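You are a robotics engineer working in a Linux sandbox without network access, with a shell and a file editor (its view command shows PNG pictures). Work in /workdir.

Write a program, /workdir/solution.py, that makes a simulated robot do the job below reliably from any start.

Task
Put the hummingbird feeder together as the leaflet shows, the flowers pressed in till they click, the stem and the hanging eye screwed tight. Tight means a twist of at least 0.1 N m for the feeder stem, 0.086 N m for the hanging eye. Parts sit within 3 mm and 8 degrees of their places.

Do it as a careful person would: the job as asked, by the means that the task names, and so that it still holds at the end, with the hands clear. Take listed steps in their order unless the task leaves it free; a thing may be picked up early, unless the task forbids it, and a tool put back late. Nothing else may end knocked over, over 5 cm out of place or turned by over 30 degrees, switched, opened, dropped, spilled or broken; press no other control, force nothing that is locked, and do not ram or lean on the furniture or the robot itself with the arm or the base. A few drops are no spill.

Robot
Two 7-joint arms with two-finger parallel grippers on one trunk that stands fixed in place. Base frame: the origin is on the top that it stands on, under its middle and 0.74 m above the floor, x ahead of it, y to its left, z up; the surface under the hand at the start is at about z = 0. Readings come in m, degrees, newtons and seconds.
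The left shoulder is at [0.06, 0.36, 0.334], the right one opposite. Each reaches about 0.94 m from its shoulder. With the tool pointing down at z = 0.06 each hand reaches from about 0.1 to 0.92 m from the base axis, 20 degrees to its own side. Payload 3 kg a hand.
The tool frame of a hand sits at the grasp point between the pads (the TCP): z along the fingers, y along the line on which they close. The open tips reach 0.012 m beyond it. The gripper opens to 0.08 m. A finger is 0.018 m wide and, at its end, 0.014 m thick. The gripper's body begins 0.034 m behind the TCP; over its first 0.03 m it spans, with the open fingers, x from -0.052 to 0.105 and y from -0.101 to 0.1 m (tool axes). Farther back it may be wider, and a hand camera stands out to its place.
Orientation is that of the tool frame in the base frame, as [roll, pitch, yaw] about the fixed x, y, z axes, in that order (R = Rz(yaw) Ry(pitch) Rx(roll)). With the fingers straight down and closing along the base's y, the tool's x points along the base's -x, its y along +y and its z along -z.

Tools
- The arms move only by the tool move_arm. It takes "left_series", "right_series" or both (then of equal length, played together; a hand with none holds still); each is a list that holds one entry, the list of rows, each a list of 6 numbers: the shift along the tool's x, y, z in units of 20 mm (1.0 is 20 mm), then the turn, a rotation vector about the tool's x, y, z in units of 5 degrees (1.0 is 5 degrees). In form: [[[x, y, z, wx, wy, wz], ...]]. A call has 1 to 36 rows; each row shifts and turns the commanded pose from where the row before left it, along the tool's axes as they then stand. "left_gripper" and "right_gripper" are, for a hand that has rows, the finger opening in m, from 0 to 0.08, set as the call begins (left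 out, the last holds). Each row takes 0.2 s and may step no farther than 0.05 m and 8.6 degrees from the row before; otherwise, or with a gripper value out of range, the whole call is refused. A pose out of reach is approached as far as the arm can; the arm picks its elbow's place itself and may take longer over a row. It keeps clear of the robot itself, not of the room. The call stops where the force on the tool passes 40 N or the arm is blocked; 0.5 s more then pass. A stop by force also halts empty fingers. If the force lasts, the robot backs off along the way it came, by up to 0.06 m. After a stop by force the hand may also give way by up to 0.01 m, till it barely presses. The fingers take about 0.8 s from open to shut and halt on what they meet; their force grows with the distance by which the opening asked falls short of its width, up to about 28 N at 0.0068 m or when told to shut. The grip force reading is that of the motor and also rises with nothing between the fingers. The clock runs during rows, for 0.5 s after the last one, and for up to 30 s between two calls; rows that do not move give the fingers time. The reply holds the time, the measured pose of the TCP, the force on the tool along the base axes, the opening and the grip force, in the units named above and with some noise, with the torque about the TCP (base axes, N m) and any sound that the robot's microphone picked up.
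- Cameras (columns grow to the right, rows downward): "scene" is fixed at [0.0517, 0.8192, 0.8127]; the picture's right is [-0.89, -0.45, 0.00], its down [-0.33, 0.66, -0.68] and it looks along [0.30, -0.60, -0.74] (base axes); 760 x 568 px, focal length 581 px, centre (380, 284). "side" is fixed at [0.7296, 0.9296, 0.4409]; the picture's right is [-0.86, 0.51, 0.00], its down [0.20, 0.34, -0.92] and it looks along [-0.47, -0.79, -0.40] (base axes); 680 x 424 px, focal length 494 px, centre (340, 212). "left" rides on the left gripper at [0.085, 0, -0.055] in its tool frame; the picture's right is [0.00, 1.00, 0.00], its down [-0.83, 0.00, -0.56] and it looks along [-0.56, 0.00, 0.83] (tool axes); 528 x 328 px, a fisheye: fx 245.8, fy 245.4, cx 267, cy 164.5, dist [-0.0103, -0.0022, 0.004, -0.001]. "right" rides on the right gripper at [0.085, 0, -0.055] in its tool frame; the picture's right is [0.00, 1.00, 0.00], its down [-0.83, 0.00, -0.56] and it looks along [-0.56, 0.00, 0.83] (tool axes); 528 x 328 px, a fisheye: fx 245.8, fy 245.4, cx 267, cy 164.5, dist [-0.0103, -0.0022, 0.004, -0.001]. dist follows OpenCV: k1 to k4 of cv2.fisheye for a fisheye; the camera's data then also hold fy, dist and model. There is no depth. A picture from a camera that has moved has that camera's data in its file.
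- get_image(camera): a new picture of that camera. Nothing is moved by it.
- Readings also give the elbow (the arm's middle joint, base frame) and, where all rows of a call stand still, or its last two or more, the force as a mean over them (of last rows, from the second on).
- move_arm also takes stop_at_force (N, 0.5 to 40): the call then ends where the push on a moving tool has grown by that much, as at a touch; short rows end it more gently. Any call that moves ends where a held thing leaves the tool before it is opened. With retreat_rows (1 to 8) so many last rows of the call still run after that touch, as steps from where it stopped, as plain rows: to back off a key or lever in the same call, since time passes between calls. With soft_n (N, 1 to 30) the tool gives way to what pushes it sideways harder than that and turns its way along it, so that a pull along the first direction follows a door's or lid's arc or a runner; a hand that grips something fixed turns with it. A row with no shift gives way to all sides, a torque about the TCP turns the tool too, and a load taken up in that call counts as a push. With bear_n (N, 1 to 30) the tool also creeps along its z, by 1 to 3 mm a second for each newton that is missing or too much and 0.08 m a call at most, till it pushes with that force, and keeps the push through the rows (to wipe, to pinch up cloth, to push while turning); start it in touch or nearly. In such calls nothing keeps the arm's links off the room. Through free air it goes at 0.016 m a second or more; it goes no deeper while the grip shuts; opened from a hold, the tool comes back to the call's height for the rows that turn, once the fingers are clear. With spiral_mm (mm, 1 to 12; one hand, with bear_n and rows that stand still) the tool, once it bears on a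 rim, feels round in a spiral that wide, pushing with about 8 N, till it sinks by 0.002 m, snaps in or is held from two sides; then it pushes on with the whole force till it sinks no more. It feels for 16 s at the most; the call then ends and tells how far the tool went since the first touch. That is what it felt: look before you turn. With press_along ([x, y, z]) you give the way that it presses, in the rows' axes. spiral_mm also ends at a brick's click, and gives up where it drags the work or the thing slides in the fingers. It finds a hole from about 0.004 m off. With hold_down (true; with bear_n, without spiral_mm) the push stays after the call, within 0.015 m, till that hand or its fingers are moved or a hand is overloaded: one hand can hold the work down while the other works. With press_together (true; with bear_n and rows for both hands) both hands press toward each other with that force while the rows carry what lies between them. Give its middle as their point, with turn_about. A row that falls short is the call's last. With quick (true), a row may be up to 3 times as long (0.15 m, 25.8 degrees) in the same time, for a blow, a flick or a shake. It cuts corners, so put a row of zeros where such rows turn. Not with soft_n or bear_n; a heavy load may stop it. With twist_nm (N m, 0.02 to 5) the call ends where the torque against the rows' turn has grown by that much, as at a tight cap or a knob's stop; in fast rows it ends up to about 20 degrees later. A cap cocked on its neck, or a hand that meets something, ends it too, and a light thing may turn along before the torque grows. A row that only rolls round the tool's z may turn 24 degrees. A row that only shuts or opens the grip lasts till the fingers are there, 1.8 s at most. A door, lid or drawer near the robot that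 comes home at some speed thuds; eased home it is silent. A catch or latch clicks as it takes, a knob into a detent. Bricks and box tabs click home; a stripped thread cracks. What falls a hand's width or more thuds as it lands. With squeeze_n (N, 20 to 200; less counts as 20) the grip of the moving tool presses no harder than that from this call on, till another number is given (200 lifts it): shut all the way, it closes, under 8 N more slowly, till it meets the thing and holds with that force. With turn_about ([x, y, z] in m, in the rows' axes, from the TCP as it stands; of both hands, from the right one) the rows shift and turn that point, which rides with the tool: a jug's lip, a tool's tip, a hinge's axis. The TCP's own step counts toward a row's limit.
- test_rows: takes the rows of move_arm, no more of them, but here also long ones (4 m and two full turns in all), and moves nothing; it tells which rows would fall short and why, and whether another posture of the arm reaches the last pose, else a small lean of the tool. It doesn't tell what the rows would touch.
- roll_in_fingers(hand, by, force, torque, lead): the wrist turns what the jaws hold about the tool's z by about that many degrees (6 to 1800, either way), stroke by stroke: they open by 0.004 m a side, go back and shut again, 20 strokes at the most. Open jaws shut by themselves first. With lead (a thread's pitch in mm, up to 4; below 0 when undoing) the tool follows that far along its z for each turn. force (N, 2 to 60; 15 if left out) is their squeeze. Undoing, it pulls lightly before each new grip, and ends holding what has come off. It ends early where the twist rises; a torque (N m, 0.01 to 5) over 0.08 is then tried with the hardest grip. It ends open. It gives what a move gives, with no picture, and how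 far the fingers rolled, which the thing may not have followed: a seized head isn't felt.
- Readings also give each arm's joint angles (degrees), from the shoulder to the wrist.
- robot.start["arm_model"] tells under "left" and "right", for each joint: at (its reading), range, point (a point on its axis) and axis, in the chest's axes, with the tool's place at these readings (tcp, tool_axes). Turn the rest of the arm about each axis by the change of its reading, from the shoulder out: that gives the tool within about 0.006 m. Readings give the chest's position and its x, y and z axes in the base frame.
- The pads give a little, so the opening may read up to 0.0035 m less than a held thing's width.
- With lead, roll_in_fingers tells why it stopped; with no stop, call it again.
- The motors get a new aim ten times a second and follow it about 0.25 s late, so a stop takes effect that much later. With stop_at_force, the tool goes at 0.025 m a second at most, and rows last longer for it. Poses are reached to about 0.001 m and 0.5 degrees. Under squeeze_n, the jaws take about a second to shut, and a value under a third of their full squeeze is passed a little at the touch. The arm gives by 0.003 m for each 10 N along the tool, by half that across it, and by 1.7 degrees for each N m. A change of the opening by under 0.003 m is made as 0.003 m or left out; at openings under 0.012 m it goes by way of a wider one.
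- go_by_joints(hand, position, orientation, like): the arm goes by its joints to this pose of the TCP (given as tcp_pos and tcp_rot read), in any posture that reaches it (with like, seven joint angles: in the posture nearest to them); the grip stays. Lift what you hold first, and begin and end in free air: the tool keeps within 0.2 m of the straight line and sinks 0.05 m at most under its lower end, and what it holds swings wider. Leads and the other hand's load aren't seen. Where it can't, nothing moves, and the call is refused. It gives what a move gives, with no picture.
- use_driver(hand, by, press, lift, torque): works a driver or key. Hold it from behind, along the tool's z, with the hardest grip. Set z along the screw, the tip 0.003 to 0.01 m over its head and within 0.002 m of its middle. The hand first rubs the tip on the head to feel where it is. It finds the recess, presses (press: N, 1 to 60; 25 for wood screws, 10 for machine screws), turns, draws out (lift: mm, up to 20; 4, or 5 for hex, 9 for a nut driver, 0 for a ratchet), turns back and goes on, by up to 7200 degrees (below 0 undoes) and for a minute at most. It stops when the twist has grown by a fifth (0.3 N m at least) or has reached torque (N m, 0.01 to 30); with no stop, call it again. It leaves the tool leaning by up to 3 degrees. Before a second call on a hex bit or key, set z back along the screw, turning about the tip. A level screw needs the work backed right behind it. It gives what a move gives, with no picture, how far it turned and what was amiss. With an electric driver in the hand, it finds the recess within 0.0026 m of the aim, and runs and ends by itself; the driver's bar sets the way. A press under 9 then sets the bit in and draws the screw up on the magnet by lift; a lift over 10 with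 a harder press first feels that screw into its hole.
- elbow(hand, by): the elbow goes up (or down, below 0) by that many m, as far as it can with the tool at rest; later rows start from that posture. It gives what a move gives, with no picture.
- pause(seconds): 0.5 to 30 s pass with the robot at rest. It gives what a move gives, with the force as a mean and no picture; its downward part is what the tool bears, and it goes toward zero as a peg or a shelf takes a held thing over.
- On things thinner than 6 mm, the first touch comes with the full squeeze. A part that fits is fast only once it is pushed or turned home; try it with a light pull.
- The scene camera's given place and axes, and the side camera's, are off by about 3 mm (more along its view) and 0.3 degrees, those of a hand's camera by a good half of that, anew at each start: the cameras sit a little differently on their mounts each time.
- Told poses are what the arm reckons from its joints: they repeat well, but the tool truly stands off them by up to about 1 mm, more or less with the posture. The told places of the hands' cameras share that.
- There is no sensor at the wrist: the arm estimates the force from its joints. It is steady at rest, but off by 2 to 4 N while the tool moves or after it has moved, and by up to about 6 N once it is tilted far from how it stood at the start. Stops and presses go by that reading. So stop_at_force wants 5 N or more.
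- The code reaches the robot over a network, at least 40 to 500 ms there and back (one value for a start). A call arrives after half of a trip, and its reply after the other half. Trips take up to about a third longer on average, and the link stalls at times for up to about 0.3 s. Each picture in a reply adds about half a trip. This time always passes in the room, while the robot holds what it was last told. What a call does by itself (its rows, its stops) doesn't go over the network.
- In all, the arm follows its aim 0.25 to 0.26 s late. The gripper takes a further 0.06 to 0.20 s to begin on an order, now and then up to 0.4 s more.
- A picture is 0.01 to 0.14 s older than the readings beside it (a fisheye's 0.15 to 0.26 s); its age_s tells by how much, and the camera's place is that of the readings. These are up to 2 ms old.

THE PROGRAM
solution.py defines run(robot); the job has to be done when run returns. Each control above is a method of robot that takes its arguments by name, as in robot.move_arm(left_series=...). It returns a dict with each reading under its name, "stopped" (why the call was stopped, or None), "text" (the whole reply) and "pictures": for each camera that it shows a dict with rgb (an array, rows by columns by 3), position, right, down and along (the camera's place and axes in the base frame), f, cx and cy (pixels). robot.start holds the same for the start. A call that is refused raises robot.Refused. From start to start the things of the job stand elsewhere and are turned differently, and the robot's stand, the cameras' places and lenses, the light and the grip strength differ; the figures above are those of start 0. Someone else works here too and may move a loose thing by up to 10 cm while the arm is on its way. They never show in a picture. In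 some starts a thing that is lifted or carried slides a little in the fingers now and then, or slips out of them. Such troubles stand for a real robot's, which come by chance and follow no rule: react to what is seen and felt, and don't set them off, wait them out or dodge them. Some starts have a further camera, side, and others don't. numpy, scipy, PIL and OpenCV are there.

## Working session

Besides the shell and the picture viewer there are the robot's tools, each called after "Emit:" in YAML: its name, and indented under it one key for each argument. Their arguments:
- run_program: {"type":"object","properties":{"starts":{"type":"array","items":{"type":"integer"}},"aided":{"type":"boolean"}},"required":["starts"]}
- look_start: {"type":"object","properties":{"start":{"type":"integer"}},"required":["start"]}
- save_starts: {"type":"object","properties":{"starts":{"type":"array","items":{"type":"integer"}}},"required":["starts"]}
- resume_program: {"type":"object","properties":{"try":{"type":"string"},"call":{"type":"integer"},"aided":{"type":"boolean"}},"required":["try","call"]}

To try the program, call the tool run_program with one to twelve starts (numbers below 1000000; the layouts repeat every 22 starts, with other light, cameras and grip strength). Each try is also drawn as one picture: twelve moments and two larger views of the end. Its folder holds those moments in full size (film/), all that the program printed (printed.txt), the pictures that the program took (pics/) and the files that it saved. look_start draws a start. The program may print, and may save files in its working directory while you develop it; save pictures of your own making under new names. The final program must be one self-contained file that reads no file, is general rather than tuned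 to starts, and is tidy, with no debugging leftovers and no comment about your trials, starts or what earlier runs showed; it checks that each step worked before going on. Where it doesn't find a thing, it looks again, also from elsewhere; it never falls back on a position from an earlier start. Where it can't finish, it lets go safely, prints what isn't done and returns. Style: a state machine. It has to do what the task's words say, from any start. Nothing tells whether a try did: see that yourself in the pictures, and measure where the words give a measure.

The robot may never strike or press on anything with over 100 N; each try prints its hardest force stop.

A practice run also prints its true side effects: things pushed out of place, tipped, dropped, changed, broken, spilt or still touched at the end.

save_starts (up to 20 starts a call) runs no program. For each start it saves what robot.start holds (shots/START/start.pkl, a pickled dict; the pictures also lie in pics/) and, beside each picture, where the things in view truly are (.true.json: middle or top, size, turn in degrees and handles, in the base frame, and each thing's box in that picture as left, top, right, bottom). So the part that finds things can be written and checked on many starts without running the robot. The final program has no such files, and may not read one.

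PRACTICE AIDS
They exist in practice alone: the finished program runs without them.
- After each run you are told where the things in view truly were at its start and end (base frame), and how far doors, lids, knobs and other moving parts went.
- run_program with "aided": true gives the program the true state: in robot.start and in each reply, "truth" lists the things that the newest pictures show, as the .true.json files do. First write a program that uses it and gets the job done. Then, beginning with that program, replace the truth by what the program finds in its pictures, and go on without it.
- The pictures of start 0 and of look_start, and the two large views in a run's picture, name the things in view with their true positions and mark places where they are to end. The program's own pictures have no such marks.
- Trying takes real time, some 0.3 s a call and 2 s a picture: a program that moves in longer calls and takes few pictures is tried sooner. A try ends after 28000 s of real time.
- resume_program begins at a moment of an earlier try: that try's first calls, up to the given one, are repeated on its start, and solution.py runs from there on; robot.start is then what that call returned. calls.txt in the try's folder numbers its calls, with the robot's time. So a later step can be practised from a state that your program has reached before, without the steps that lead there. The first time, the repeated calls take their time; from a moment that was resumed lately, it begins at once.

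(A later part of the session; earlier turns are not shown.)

Emit:
run_program:
  starts: [2,15,26,28]
  aided: true

```text
start 2: the program ran to its end; ended at 1173 s after 786 calls; force stops 1, the hardest at 40 N; side effects: none; picture: runs/029_start2/film.png
truly, at the start (base frame, m): feeder basin middle [0.347, 0.003, 0.032], turned -99.0 degrees; feeder cover middle [0.131, 0.155, 0.011], turned -86.0 degrees; perch middle [0.338, -0.213, 0.026], turned -90.0 degrees; perch middle [0.335, -0.499, 0.009], turned -25.0 degrees; perch middle [0.506, -0.23, 0.009], turned 101.0 degrees; perch middle [0.511, -0.135, 0.009], turned -99.0 degrees; rain guard middle [0.363, 0.229, 0.024], turned -61.0 degrees; bead middle [0.343, 0.372, 0.009], turned -159.0 degrees; ant moat middle [0.363, 0.49, 0.015], turned -167.0 degrees; feeding flower middle [0.192, -0.121, 0.012], turned 140.0 degrees; feeding flower middle [0.477, -0.321, 0.012], turned 42.0 degrees; feeding flower middle [0.235, -0.476, 0.012], turned 117.0 degrees; feeding flower middle [0.171, -0.212, 0.012], turned -86.0 degrees; feeder stem middle [0.408, -0.268, 0.081], turned -90.0 degrees; hanging eye middle [0.478, 0.404, 0.012], turned 70.0 degrees; leaflet middle [0.682, 0.052, 0.133], turned -90.0 degrees
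truly, at the end (base frame, m): feeder basin middle [0.346, 0.004, 0.032], turned -99.0 degrees; feeder cover middle [0.346, 0.004, 0.045], turned -100.0 degrees; perch middle [0.243, 0.02, 0.028], turned 171.0 degrees; perch middle [0.448, -0.012, 0.028], turned -9.0 degrees; perch middle [0.362, 0.106, 0.028], turned 81.0 degrees; perch middle [0.33, -0.098, 0.028], turned -99.0 degrees; rain guard middle [0.363, 0.229, 0.024], turned -61.0 degrees; bead middle [0.343, 0.372, 0.009], turned -159.0 degrees; ant moat middle [0.363, 0.49, 0.015], turned -167.0 degrees; feeding flower middle [0.337, -0.049, 0.044], turned -148.0 degrees; feeding flower middle [0.294, 0.013, 0.044], turned 80.0 degrees; feeding flower middle [0.163, -0.432, 0.012], turned 113.0 degrees; feeding flower middle [0.398, -0.006, 0.044], turned -139.0 degrees; feeder stem middle [0.408, -0.268, 0.081], turned -90.0 degrees; hanging eye middle [0.478, 0.404, 0.012], turned 70.0 degrees
Not done: 1 x feeding flower
Not done: 1 x feeder stem
Not done: 1 x rain guard
Not done: 1 x bead
Not done: 1 x ant moat
Not done: 1 x hanging eye
The last setback: no feeding flower is to be seen
seated 8 t 1173 cpu 171 ['331 align: the feeding flower has left the fingers', '433 fetch: the fingers missed the feeding flower', '482 choose: no feeding flower is to be seen', '527 fetch: there is no room to take the feeding flower', '571 fetch: there is no room to take the feeding flower'] 9

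start 15: the program ran to its end; ended at 1456 s after 1018 calls; force stops 0; side effects: none; picture: runs/029_start15/film.png
truly, at the start (base frame, m): feeder basin middle [0.325, 0.204, 0.032], turned -92.0 degrees; feeder cover middle [0.258, 0.442, 0.011], turned -102.0 degrees; perch middle [0.131, 0.133, 0.009], turned -62.0 degrees; perch middle [0.512, -0.036, 0.009], turned 52.0 degrees; perch middle [0.48, 0.11, 0.009], turned -76.0 degrees; perch middle [0.289, -0.314, 0.009], turned -85.0 degrees; rain guard middle [0.666, 0.556, 0.024], turned -27.0 degrees; bead middle [0.399, 0.529, 0.009], turned -49.0 degrees; ant moat middle [0.327, 0.635, 0.015], turned 78.0 degrees; feeding flower middle [0.216, 0.0, 0.012], turned 111.0 degrees; feeding flower middle [0.334, 0.055, 0.012], turned -137.0 degrees; feeding flower middle [0.183, -0.137, 0.012], turned -3.0 degrees; feeding flower middle [0.206, -0.252, 0.012], turned 156.0 degrees; feeder stem middle [0.408, -0.068, 0.081], turned -90.0 degrees; hanging eye middle [0.527, 0.295, 0.012], turned 79.0 degrees; leaflet middle [0.666, 0.174, 0.133], turned -90.0 degrees
truly, at the end (base frame, m): feeder basin middle [0.32, 0.212, 0.032], turned -90.0 degrees; feeder cover middle [0.32, 0.212, 0.045], turned -179.0 degrees; perch middle [0.321, 0.109, 0.028], turned -90.0 degrees; perch middle [0.319, 0.316, 0.028], turned 90.0 degrees; perch middle [0.423, 0.213, 0.028], turned 0.0 degrees; perch middle [0.216, 0.212, 0.028], turned -180.0 degrees; rain guard middle [0.32, 0.213, 0.126], turned -169.0 degrees; bead middle [0.32, 0.213, 0.159], turned -121.0 degrees; ant moat middle [0.32, 0.213, 0.183], turned -30.0 degrees; feeding flower middle [0.321, 0.159, 0.044], turned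 3.0 degrees; feeding flower middle [0.373, 0.213, 0.044], turned -152.0 degrees; feeding flower middle [0.32, 0.265, 0.044], turned 161.0 degrees; feeding flower middle [0.267, 0.212, 0.044], turned 148.0 degrees; feeder stem middle [0.32, 0.212, 0.131], turned 2.0 degrees; hanging eye middle [0.32, 0.212, 0.218], turned 25.0 degrees; short herb box middle [0.407, -0.887, 0.086], turned -90.0 degrees
seated 14 t 1456 cpu 115 ['209 align: the feeder cover and its place cannot be made out', '211 survey: the arms find no place to look from', '225 align: the feeder cover and its place cannot be made out', '231 survey: the arms find no place to look from', '256 fetch: there is no room to take the feeder cover'] 6

start 26: the program ran to its end; ended at 1274 s after 773 calls; force stops 3, the hardest at 109 N; side effects: none; picture: runs/029_start26/film.png
truly, at the start (base frame, m): feeder basin middle [0.34, 0.201, 0.032], turned -91.0 degrees; feeder cover middle [0.114, 0.521, 0.011], turned -167.0 degrees; perch middle [0.515, -0.002, 0.009], turned 67.0 degrees; perch middle [0.376, -0.283, 0.009], turned 108.0 degrees; perch middle [0.542, -0.219, 0.009], turned -48.0 degrees; perch middle [0.192, -0.082, 0.009], turned 88.0 degrees; rain guard middle [0.404, 0.436, 0.024], turned -15.0 degrees; bead middle [0.176, 0.648, 0.009], turned -60.0 degrees; ant moat middle [0.35, 0.674, 0.015], turned 59.0 degrees; feeding flower middle [0.195, -0.19, 0.012], turned -155.0 degrees; feeding flower middle [0.296, 0.054, 0.012], turned -153.0 degrees; feeding flower middle [0.413, 0.057, 0.012], turned -141.0 degrees; feeding flower middle [0.483, -0.111, 0.012], turned -125.0 degrees; feeder stem middle [0.408, -0.068, 0.081], turned -90.0 degrees;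 hanging eye middle [0.484, 0.571, 0.012], turned -27.0 degrees; leaflet middle [0.675, 0.182, 0.133], turned -92.0 degrees
truly, at the end (base frame, m): feeder basin middle [0.341, 0.2, 0.032], turned -91.0 degrees; feeder cover middle [0.341, 0.2, 0.045], turned 89.0 degrees; perch middle [0.34, 0.097, 0.028], turned -91.0 degrees; perch middle [0.342, 0.303, 0.028], turned 90.0 degrees; perch middle [0.237, 0.201, 0.028], turned 179.0 degrees; perch middle [0.444, 0.2, 0.028], turned -1.0 degrees; rain guard middle [0.404, 0.436, 0.024], turned -15.0 degrees; bead middle [0.176, 0.648, 0.009], turned -60.0 degrees; ant moat middle [0.35, 0.674, 0.015], turned 59.0 degrees; feeding flower middle [0.342, 0.253, 0.044], turned -120.0 degrees; feeding flower middle [0.34, 0.147, 0.044], turned -180.0 degrees; feeding flower middle [0.394, 0.199, 0.044], turned 169.0 degrees; feeding flower middle [0.483, -0.111, 0.012], turned -125.0 degrees; feeder stem middle [0.408, -0.068, 0.081], turned -90.0 degrees; hanging eye middle [0.484, 0.571, 0.012], turned -27.0 degrees
Not done: 1 x feeding flower
Not done: 1 x feeder stem
Not done: 1 x rain guard
Not done: 1 x bead
Not done: 1 x ant moat
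Not done: 1 x hanging eye
The last setback: the right arm was stopped: stopped (right hand): the force on the tool passed its limit at 40 N (the readings are from after the stop); the commanded pose is now the measured one
seated 8 t 1274 cpu 170 ['326 inspect: the feeding flower cannot be made out', '413 choose: no feeding flower is to be seen', '468 inspect: the feeding flower cannot be made out', '512 inspect: the feeding flower cannot be made out', '551 inspect: the right arm was stopped: stopped (right hand): the forc'] 10

start 28: the program ran to its end; ended at 2047 s after 1445 calls; force stops 3, the hardest at 45 N; side effects: none; picture: runs/029_start28/film.png
truly, at the start (base frame, m): feeder basin middle [0.292, 0.135, 0.032], turned 106.0 degrees; feeder cover middle [0.475, 0.651, 0.011], turned 29.0 degrees; perch middle [0.491, 0.127, 0.009], turned 127.0 degrees; perch middle [0.528, -0.177, 0.009], turned -3.0 degrees; perch middle [0.097, -0.208, 0.009], turned 57.0 degrees; perch middle [0.369, -0.29, 0.025], turned 78.0 degrees; rain guard middle [0.385, 0.403, 0.024], turned -69.0 degrees; bead middle [0.689, 0.419, 0.009], turned 174.0 degrees; ant moat middle [0.21, 0.561, 0.015], turned 123.0 degrees; feeding flower middle [0.177, -0.191, 0.012], turned 57.0 degrees; feeding flower middle [0.212, -0.077, 0.012], turned 99.0 degrees; feeding flower middle [0.166, -0.074, 0.012], turned 86.0 degrees; feeding flower middle [0.217, -0.117, 0.012], turned -42.0 degrees; feeder stem middle [0.408, -0.118, 0.081], turned -90.0 degrees; hanging eye middle [0.493, 0.273, 0.012], turned 70.0 degrees; leaflet middle [0.657, 0.072, 0.133], turned -87.0 degrees
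truly, at the end (base frame, m): feeder basin middle [0.29, 0.132, 0.032], turned 107.0 degrees; feeder cover middle [0.289, 0.132, 0.045], turned -71.0 degrees; perch middle [0.388, 0.163, 0.028], turned 17.0 degrees; perch middle [0.321, 0.033, 0.028], turned -73.0 degrees; perch middle [0.191, 0.101, 0.028], turned -163.0 degrees; perch middle [0.258, 0.231, 0.028], turned 107.0 degrees; rain guard middle [0.29, 0.131, 0.126], turned -76.0 degrees; bead middle [0.689, 0.419, 0.009], turned 174.0 degrees; ant moat middle [0.21, 0.561, 0.015], turned 123.0 degrees; feeding flower middle [0.272, 0.182, 0.044], turned -3.0 degrees; feeding flower middle [0.339, 0.149, 0.044], turned 87.0 degrees; feeding flower middle [0.306, 0.082, 0.044], turned 164.0 degrees; feeding flower middle [0.239, 0.115, 0.044], turned -88.0 degrees; feeder stem middle [0.29, 0.132, 0.131], turned 12.0 degrees; hanging eye middle [0.493, 0.273, 0.012], turned 70.0 degrees
Not done: 1 x bead
Not done: 1 x ant moat
Not done: 1 x hanging eye
The last setback: no bead is to be seen
seated 11 t 2047 cpu 212 ['153 inspect: the left arm has no way for its next move', '153 inspect: the left arm has no way for its next move', '337 inspect: the feeding flower cannot be made out', '388 fetch: the fingers missed the feeding flower', '606 insert: the feeding flower does not go into its place'] 26
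```

```bash
cd /workdir; grep "TRUE" runs/029_start15/log.txt | cut -c1-140;  grep "TRUE" runs/029_start28/log.txt | cut -c1-140; for r in 2 26 28; do echo == $r; grep "SETBACK" runs/029_start$r/log.txt | cut -c1-110 | uniq -f2 | head -22; done
```

```text
[539 798s] TRUE engage basin -91.0 off [-0.37  0.31] dyaw -0.6 stem-basin 111.0 z 0.1350
[543 804s] TRUE stroke 267/267 grip 31 basin -91.0 off [0.63 0.31] dyaw -0.6 stem-basin -155.0 z 0.1340
[569 840s] TRUE stroke 292/292 grip 30 basin -91.0 off [0.44 0.53] dyaw -0.4 stem-basin -87.0 z 0.1340
[579 857s] TRUE stroke 284/284 grip 30 basin -91.0 off [-0.36  2.38] dyaw -0.0 stem-basin -11.0 z 0.1340
[589 872s] TRUE stroke 284/284 grip 30 basin -92.0 off [-0.39  1.01] dyaw -0.7 stem-basin 67.0 z 0.1320
[599 887s] TRUE stroke 285/285 grip 30 basin -92.0 off [0.06 1.06] dyaw -0.4 stem-basin 142.0 z 0.1320
[609 897s] TRUE stroke 60/60 grip 30 basin -92.0 off [0.22 0.67] dyaw -0.1 stem-basin 108.0 z 0.1320
[626 917s] TRUE stroke 16/16 grip 30 basin -95.0 off [-0.04 -0.43] dyaw -2.5 stem-basin 103.0 z 0.1310
[648 942s] TRUE stroke 121/121 grip 30 basin -96.0 off [0.37 1.41] dyaw -0.7 stem-basin 104.0 z 0.1310
[665 962s] TRUE stroke 16/16 grip 30 basin -100.0 off [-0.81 -0.3 ] dyaw -4.3 stem-basin 103.0 z 0.1310
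[671 968s] TRUE stroke 22/22 grip 30 basin -100.0 off [0.53 0.54] dyaw -0.1 stem-basin 101.0 z 0.1310
[891 1273s] TRUE engage basin -90.0 off [-0.63  0.82] dyaw -0.2 stem-basin 102.0 z 0.1310 eye-stem 49.0 z 0.2240
[895 1279s] TRUE stroke 272/272 grip 30 basin -90.0 off [-0.63  0.82] dyaw -0.2 stem-basin 102.0 z 0.1310 eye-stem 136.0 z 0.2230
[920 1314s] TRUE stroke 288/288 grip 30 basin -90.0 off [-0.47  1.08] dyaw -0.2 stem-basin 101.0 z 0.1310 eye-stem -150.0 z 0.2220
[930 1330s] TRUE stroke 287/287 grip 30 basin -90.0 off [-0.16  1.08] dyaw 0.2 stem-basin 101.0 z 0.1310 eye-stem -76.0 z 0.2210
[940 1347s] TRUE stroke 287/287 grip 29 basin -90.0 off [-0.    0.43] dyaw 0.1 stem-basin 101.0 z 0.1330 eye-stem -4.0 z 0.2230
[950 1363s] TRUE stroke 286/286 grip 30 basin -90.0 off [-0.41  1.15] dyaw -0.1 stem-basin 101.0 z 0.1340 eye-stem 72.0 z 0.2230
[960 1379s] TRUE stroke 287/287 grip 30 basin -90.0 off [0.16 0.46] dyaw 0.0 stem-basin 101.0 z 0.1320 eye-stem 148.0 z 0.2200
[970 1395s] TRUE stroke 287/287 grip 30 basin -91.0 off [-0.2   0.22] dyaw -0.9 stem-basin 102.0 z 0.1360 eye-stem -146.0 z 0.2230
[980 1408s] TRUE stroke 197/197 grip 30 basin -91.0 off [-0.3  0.5] dyaw -0.3 stem-basin 93.0 z 0.1330 eye-stem 24.0 z 0.2200
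[996 1428s] TRUE stroke 16/16 grip 30 basin -100.0 off [0.48 0.42] dyaw -9.2 stem-basin 93.0 z 0.1310 eye-stem 23.0 z 0.2180
[1002 1434s] TRUE stroke 22/22 grip 30 basin -100.0 off [0.24 0.76] dyaw -0.4 stem-basin 92.0 z 0.1310 eye-stem 22.0 z 0.2180
[737 1062s] TRUE engage basin 106.0 off [1.27 0.9 ] dyaw -1.9 stem-basin -87.0 z 0.1350
[741 1068s] TRUE stroke 270/270 grip 34 basin 104.0 off [ 0.27 -1.1 ] dyaw -3.9 stem-basin 6.0 z 0.1340
[766 1101s] TRUE stroke 297/297 grip 29 basin 104.0 off [-0.22  0.91] dyaw 0.1 stem-basin 69.0 z 0.1340
[776 1117s] TRUE stroke 294/294 grip 33 basin 104.0 off [-0.5  -0.03] dyaw 0.5 stem-basin 136.0 z 0.1330
[786 1132s] TRUE stroke 294/294 grip 30 basin 103.0 off [-0.47  0.02] dyaw -0.4 stem-basin -156.0 z 0.1320
[796 1147s] TRUE stroke 293/293 grip 34 basin 103.0 off [ 0.35 -0.24] dyaw -0.3 stem-basin -87.0 z 0.1320
[806 1156s] TRUE stroke 24/24 grip 28 basin 103.0 off [-0.31 -1.08] dyaw 0.1 stem-basin -87.0 z 0.1320
[823 1176s] TRUE stroke 16/16 grip 26 basin 101.0 off [-0.6  -0.56] dyaw -1.9 stem-basin -94.0 z 0.1310
[841 1197s] TRUE stroke 121/121 grip 33 basin 100.0 off [-0.09  1.11] dyaw -0.6 stem-basin -94.0 z 0.1310
[857 1216s] TRUE stroke 16/16 grip 26 basin 94.0 off [-0.97 -0.84] dyaw -6.4 stem-basin -95.0 z 0.1310
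[863 1221s] TRUE stroke 22/22 grip 26 basin 94.0 off [-0.17  1.09] dyaw -0.1 stem-basin -96.0 z 0.1310
== 2
[331 449s] ALIGN SETBACK the feeding flower has left the fingers 
[433 610s] FETCH SETBACK the fingers missed the feeding flower 
[482 686s] CHOOSE SETBACK no feeding flower is to be seen 
[527 763s] FETCH SETBACK there is no room to take the feeding flower 
[757 1128s] CHOOSE SETBACK no feeding flower is to be seen 
== 26
[326 500s] INSPECT SETBACK the feeding flower cannot be made out 
[413 637s] CHOOSE SETBACK no feeding flower is to be seen 
[468 742s] INSPECT SETBACK the feeding flower cannot be made out 
[551 888s] INSPECT SETBACK the right arm was stopped: stopped (right hand): the force on the tool passed its l
[594 962s] INSPECT SETBACK the feeding flower cannot be made out 
[733 1205s] INSPECT SETBACK the right arm was stopped: stopped (right hand): the force on the tool passed its 
== 28
[153 220s] INSPECT SETBACK the left arm has no way for its next move 
[337 488s] INSPECT SETBACK the feeding flower cannot be made out 
[388 570s] FETCH SETBACK the fingers missed the feeding flower 
[606 882s] INSERT SETBACK the feeding flower does not go into its place 
[626 917s] ALIGN SETBACK the left arm has no way for its next move 
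[915 1290s] CHOOSE SETBACK no bead is to be seen 
[955 1351s] INSPECT SETBACK the bead cannot be made out 
[982 1387s] CHOOSE SETBACK no bead is to be seen 
[1286 1829s] INSPECT SETBACK the bead cannot be made out 
[1313 1866s] CHOOSE SETBACK no bead is to be seen 
[1402 1997s] INSPECT SETBACK the bead cannot be made out 
[1429 2034s] CHOOSE SETBACK no bead is to be seen 
```

```bash
cd /workdir; grep -h -o "heard.*" runs/029*/texts.txt | sort | uniq -c; awk '($1>=622 && $1<=625)||($1>=645 && $1<=647)||($1>=661 && $1<=677)||($1>=957 && $1<=959)||($1>=966 && $1<=1002)' runs/029_start15/moves.txt | grep -v "off aim\|pause\|go_by" | cut -c1-135
```

```text
     14 heard: snap
      1 heard: thud
622 move_arm right {'squeeze_n': 28, 'right_gripper': 0.0} [328.8 211.8 128.7] F [-0.7  1.7 -2.7] M [-0.44  0.08  0.11] gap 20.6 30.1  
623 move_arm right {} [328.8 211.8 128.7] F [-1.4  0.6 -0.1] M [-0.48  0.08  0.1 ] gap 20.6 29.6  {'head pan, tilt': [12.7, 61.3]}
624 move_arm right {} [329.2 210.3 128.5] F [0.3 0.5 2.6] M [-0.36 -0.14  0.29] gap 20.6 30.0  {'head pan, tilt': [12.7, 61.3]}
625 move_arm right {} [329.2 210.3 128.5] F [ 0.3  0.6 -0.1] M [-0.32 -0.13  0.11] gap 20.6 29.9  {'head pan, tilt': [12.7, 61.3]}
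645 move_arm right {} [326.8 210.6 184.3] F [-2.6 -1.8  7.5] M [-0.16 -0.18  0.01] gap 5.9 29.5  {'head pan, tilt': [12.7, 61.3]}
646 move_arm right {} [326.7 211.5 183.6] F [-3.8 -0.3  7.1] M [-0.12 -0.37  0.1 ] gap 5.9 29.7  {'head pan, tilt': [12.7, 61.3]}
647 move_arm right {} [326.6 211.5 183.6] F [-2.1  0.7 -1.7] M [-0.04 -0.32  0.06] gap 5.9 30.1  {'head pan, tilt': [12.7, 61.3]}
661 move_arm right {'squeeze_n': 28, 'right_gripper': 0.0} [328.3 211.3 128.9] F [ 0.9  2.2 -2.7] M [-0.59  0.18  0.24] gap 20.6 30.7  
662 move_arm right {} [328.3 211.3 128.9] F [ 0.3  1.5 -0.4] M [-0.6   0.2   0.24] gap 20.6 29.9  {'head pan, tilt': [12.7, 61.3]}
663 move_arm right {} [328.3 210.4 128.6] F [-0.3  1.5  3.6] M [-0.32 -0.19  0.39] gap 20.6 30.5  {'head pan, tilt': [12.7, 61.3]}
664 move_arm right {} [328.3 210.4 128.6] F [-0.4  1.2  0.7] M [-0.23 -0.18  0.1 ] gap 20.6 29.9  {'head pan, tilt': [12.7, 61.3]}
668 move_arm right {} [328.4 210.4 128.6] F [-3.2 -3.9 12.2] M [-0.39 -0.17  0.14] gap 20.6 30.2  {'head pan, tilt': [12.7, 61.3]}
669 move_arm right {} [329.2 209.3 127. ] F [ 0.4 -0.7  5.4] M [-0.25 -0.05  0.31] gap 20.6 30.3  {'head pan, tilt': [12.7, 61.3]}
670 move_arm right {} [329.2 209.3 127. ] F [-0.1  0.5 -1.9] M [-0.24 -0.1   0.06] gap 20.6 29.6  {'head pan, tilt': [12.7, 61.3]}
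674 move_arm right {} [328.9 209.6 130. ] F [ 0.1  0.  -6. ] M [-0.17 -0.11  0.  ] gap 20.6 30.0  {'head pan, tilt': [12.7, 61.3]}
675 move_arm right {} [328.9 210.4 129.9] F [-0.5  0.3 -6.3] M [-0.15 -0.08 -0.05] gap 20.6 30.4  {'head pan, tilt': [12.7, 61.3]}
676 move_arm right {} [328.6 210.6 127. ] F [-0.6 -0.3 -2.1] M [-0.26  0.07  0.03] gap 20.6 29.2  {'head pan, tilt': [12.7, 61.3]}
677 move_arm right {'right_gripper': 0.0374} [328.8 209.6 127. ] F [-0.5  0.9 -2.3] M [-0.27  0.    0.1 ] gap 37.8 0.1  {'head pan, til
957 move_arm right {} [321.1 211.3 217.6] F [-2.  -1.1  7.6] M [-0.27 -0.08  0.07] gap 23.1 29.7  {'head pan, tilt': [12.7, 61.3]}
958 move_arm right {} [320.5 211.4 216.2] F [-3.8  1.9  4.6] M [-0.21 -0.24  0.12] gap 22.7 30.1  {'head pan, tilt': [12.7, 61.3]}
959 move_arm right {} [320.6 211.  217. ] F [-0.5  2.9 -7.6] M [-0.22 -0.05  0.12] gap 22.7 30.1  {'head pan, tilt': [12.7, 61.3]}
966 move_arm right {'squeeze_n': 28, 'right_gripper': 0.0} [320.4 210.4 217.4] F [ 0.2 -0.6 -1.1] M [0.1  0.06 0.09] gap 26.2 29.7  {'h
967 move_arm right {} [320.4 210.7 213.9] F [-2.  -1.9  2.6] M [ 0.11 -0.04  0.05] gap 22.7 30.3  {'head pan, tilt': [12.7, 61.3]}
968 move_arm right {} [320.8 210.8 213.3] F [0.7 1.2 0. ] M [-0.23  0.12  0.05] gap 22.7 29.6  {'head pan, tilt': [12.7, 61.3]}
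969 move_arm right {} [320.5 210.8 218. ] F [ 0.1  1.5 -2.2] M [-0.12  0.01  0.06] gap 22.7 30.0  {'head pan, tilt': [12.7, 61.3]}
971 move_arm right {'right_gripper': 0.04} [320.7 211.2 217.2] F [ 0.5  0.7 -2.4] M [-0.11  0.03  0.12] gap 39.5 0.0  {'head pan, tilt'
972 move_arm right {} [319.4 210.6 217.2] F [ 0.2  0.7 -1.3] M [0.03 0.07 0.01] gap 39.5 0.0  {'head pan, tilt': [12.7, 61.3]}
975 move_arm right {'stop_at_force': 10, 'right_gripper': 0.04} [319.9 211.8 217.2] F [ 0.1  1.4 -1.7] M [-0.1   0.03  0.03] gap 39.5 0
976 move_arm right {'squeeze_n': 28, 'right_gripper': 0.0} [319.8 211.9 217.1] F [ 0.1  1.  -2.1] M [-0.07  0.06  0.04] gap 23.8 30.1  
977 move_arm right {} [319.8 212.  216.9] F [-1.3 -2.5  7.5] M [-0.16  0.13  0.05] gap 23.4 30.2  {'head pan, tilt': [12.7, 61.3]}
978 move_arm right {} [320.9 211.5 216.2] F [ 0.9 -0.5  6.5] M [-0.15  0.06  0.27] gap 23.1 29.7  {'head pan, tilt': [12.7, 61.3]}
979 move_arm right {} [320.5 211.2 218.2] F [-1.6  0.5 -6.2] M [-0.08 -0.14  0.09] gap 23.1 30.0  {'head pan, tilt': [12.7, 61.3]}
981 move_arm right {'right_gripper': 0.04} [320.1 211.5 219.3] F [-2.   1.5 -3.1] M [-0.15 -0.15 -0.02] gap 40.3 0.0  {'head pan, tilt'
982 move_arm right {'right_gripper': 0.04} [320.  211.4 218.9] F [-2.   1.5 -2.9] M [-0.15 -0.15 -0.03] gap 40.3 0.1  {'head pan, tilt'
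983 move_arm right {} [320.6 211.3 266.2] F [-0.5  0.4 -1.7] M [ 0.03 -0.06  0.08] gap 40.3 0.0  {'head pan, tilt': [12.7, 61.3]}
984 move_arm right {'right_gripper': 0.08} [320.7 211.5 285.8] F [ 0.9  1.1 -1.8] M [-0.06  0.11  0.04] gap 80.1 0.0  {'head pan, tilt'
988 move_arm right {'stop_at_force': 10, 'right_gripper': 0.04} [319.4 211.5 242.6] F [-1.9  3.  -3. ] M [-0.23 -0.3   0.06] gap 39.9 0
991 move_arm right {'stop_at_force': 10, 'right_gripper': 0.04} [319.9 211.4 212.9] F [-1.2  1.8 -2.1] M [-0.13 -0.08  0.05] gap 39.9 0
992 move_arm right {'squeeze_n': 28, 'right_gripper': 0.0} [319.7 211.4 212.6] F [-2.1  2.2 -2.4] M [-0.12 -0.14  0.07] gap 22.7 29.9  
993 move_arm right {} [319.7 211.4 212.6] F [-2.1  1.4  0.2] M [-0.15 -0.12  0.07] gap 22.7 29.9  {'head pan, tilt': [12.7, 61.3]}
994 move_arm right {} [320.  211.4 212.4] F [-1.8 -0.2  1.2] M [-0.02 -0.17  0.27] gap 22.4 29.8  {'head pan, tilt': [12.7, 61.3]}
995 move_arm right {} [320.  211.4 212.4] F [-1.9  0.9 -1.1] M [-0.01 -0.16  0.15] gap 22.4 30.0  {'head pan, tilt': [12.7, 61.3]}
999 move_arm right {} [320.1 211.5 212.4] F [-4.  -3.3  7.9] M [-0.1  -0.16  0.13] gap 22.4 29.6  {'head pan, tilt': [12.7, 61.3]}
1000 move_arm right {} [320.7 212.1 211.5] F [ 1.  -1.2  7.6] M [-0.13  0.01  0.25] gap 23.4 30.1  {'head pan, tilt': [12.7, 61.3]}
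1001 move_arm right {} [320.7 212.  211.5] F [ 0.7  1.5 -1.5] M [-0.06  0.01  0.07] gap 23.1 29.6  {'head pan, tilt': [12.7, 61.3]}
```

```bash
cd /workdir; ls; wc src/*; ls runs | tail -12
```

```text
__pycache__
pics
runs
shots
solution.py
src
start0
tmp
   128    486   3555 src/a_head.py
   105    642   4834 src/b_kin.py
   211   1250  10209 src/c_shapes.py
   265   1610  13151 src/d_vision.py
   155   1056   7970 src/e_room.py
   152    945   7156 src/f_plan.py
   151   1001   7678 src/g_parts.py
   277   1656  13742 src/h_find.py
   221   1204  10347 src/i_world.py
   101    441   4430 src/k_arms.py
   134    598   5933 src/m_rig.py
   269   1703  13422 src/n_choose.py
   552   2747  26132 src/p_job.py
  2721  15339 128559 total
025_start25
026_start23
026_start25
027_start1
027_start12
027_start4
027_start6
028_start4
029_start15
029_start2
029_start26
029_start28
```

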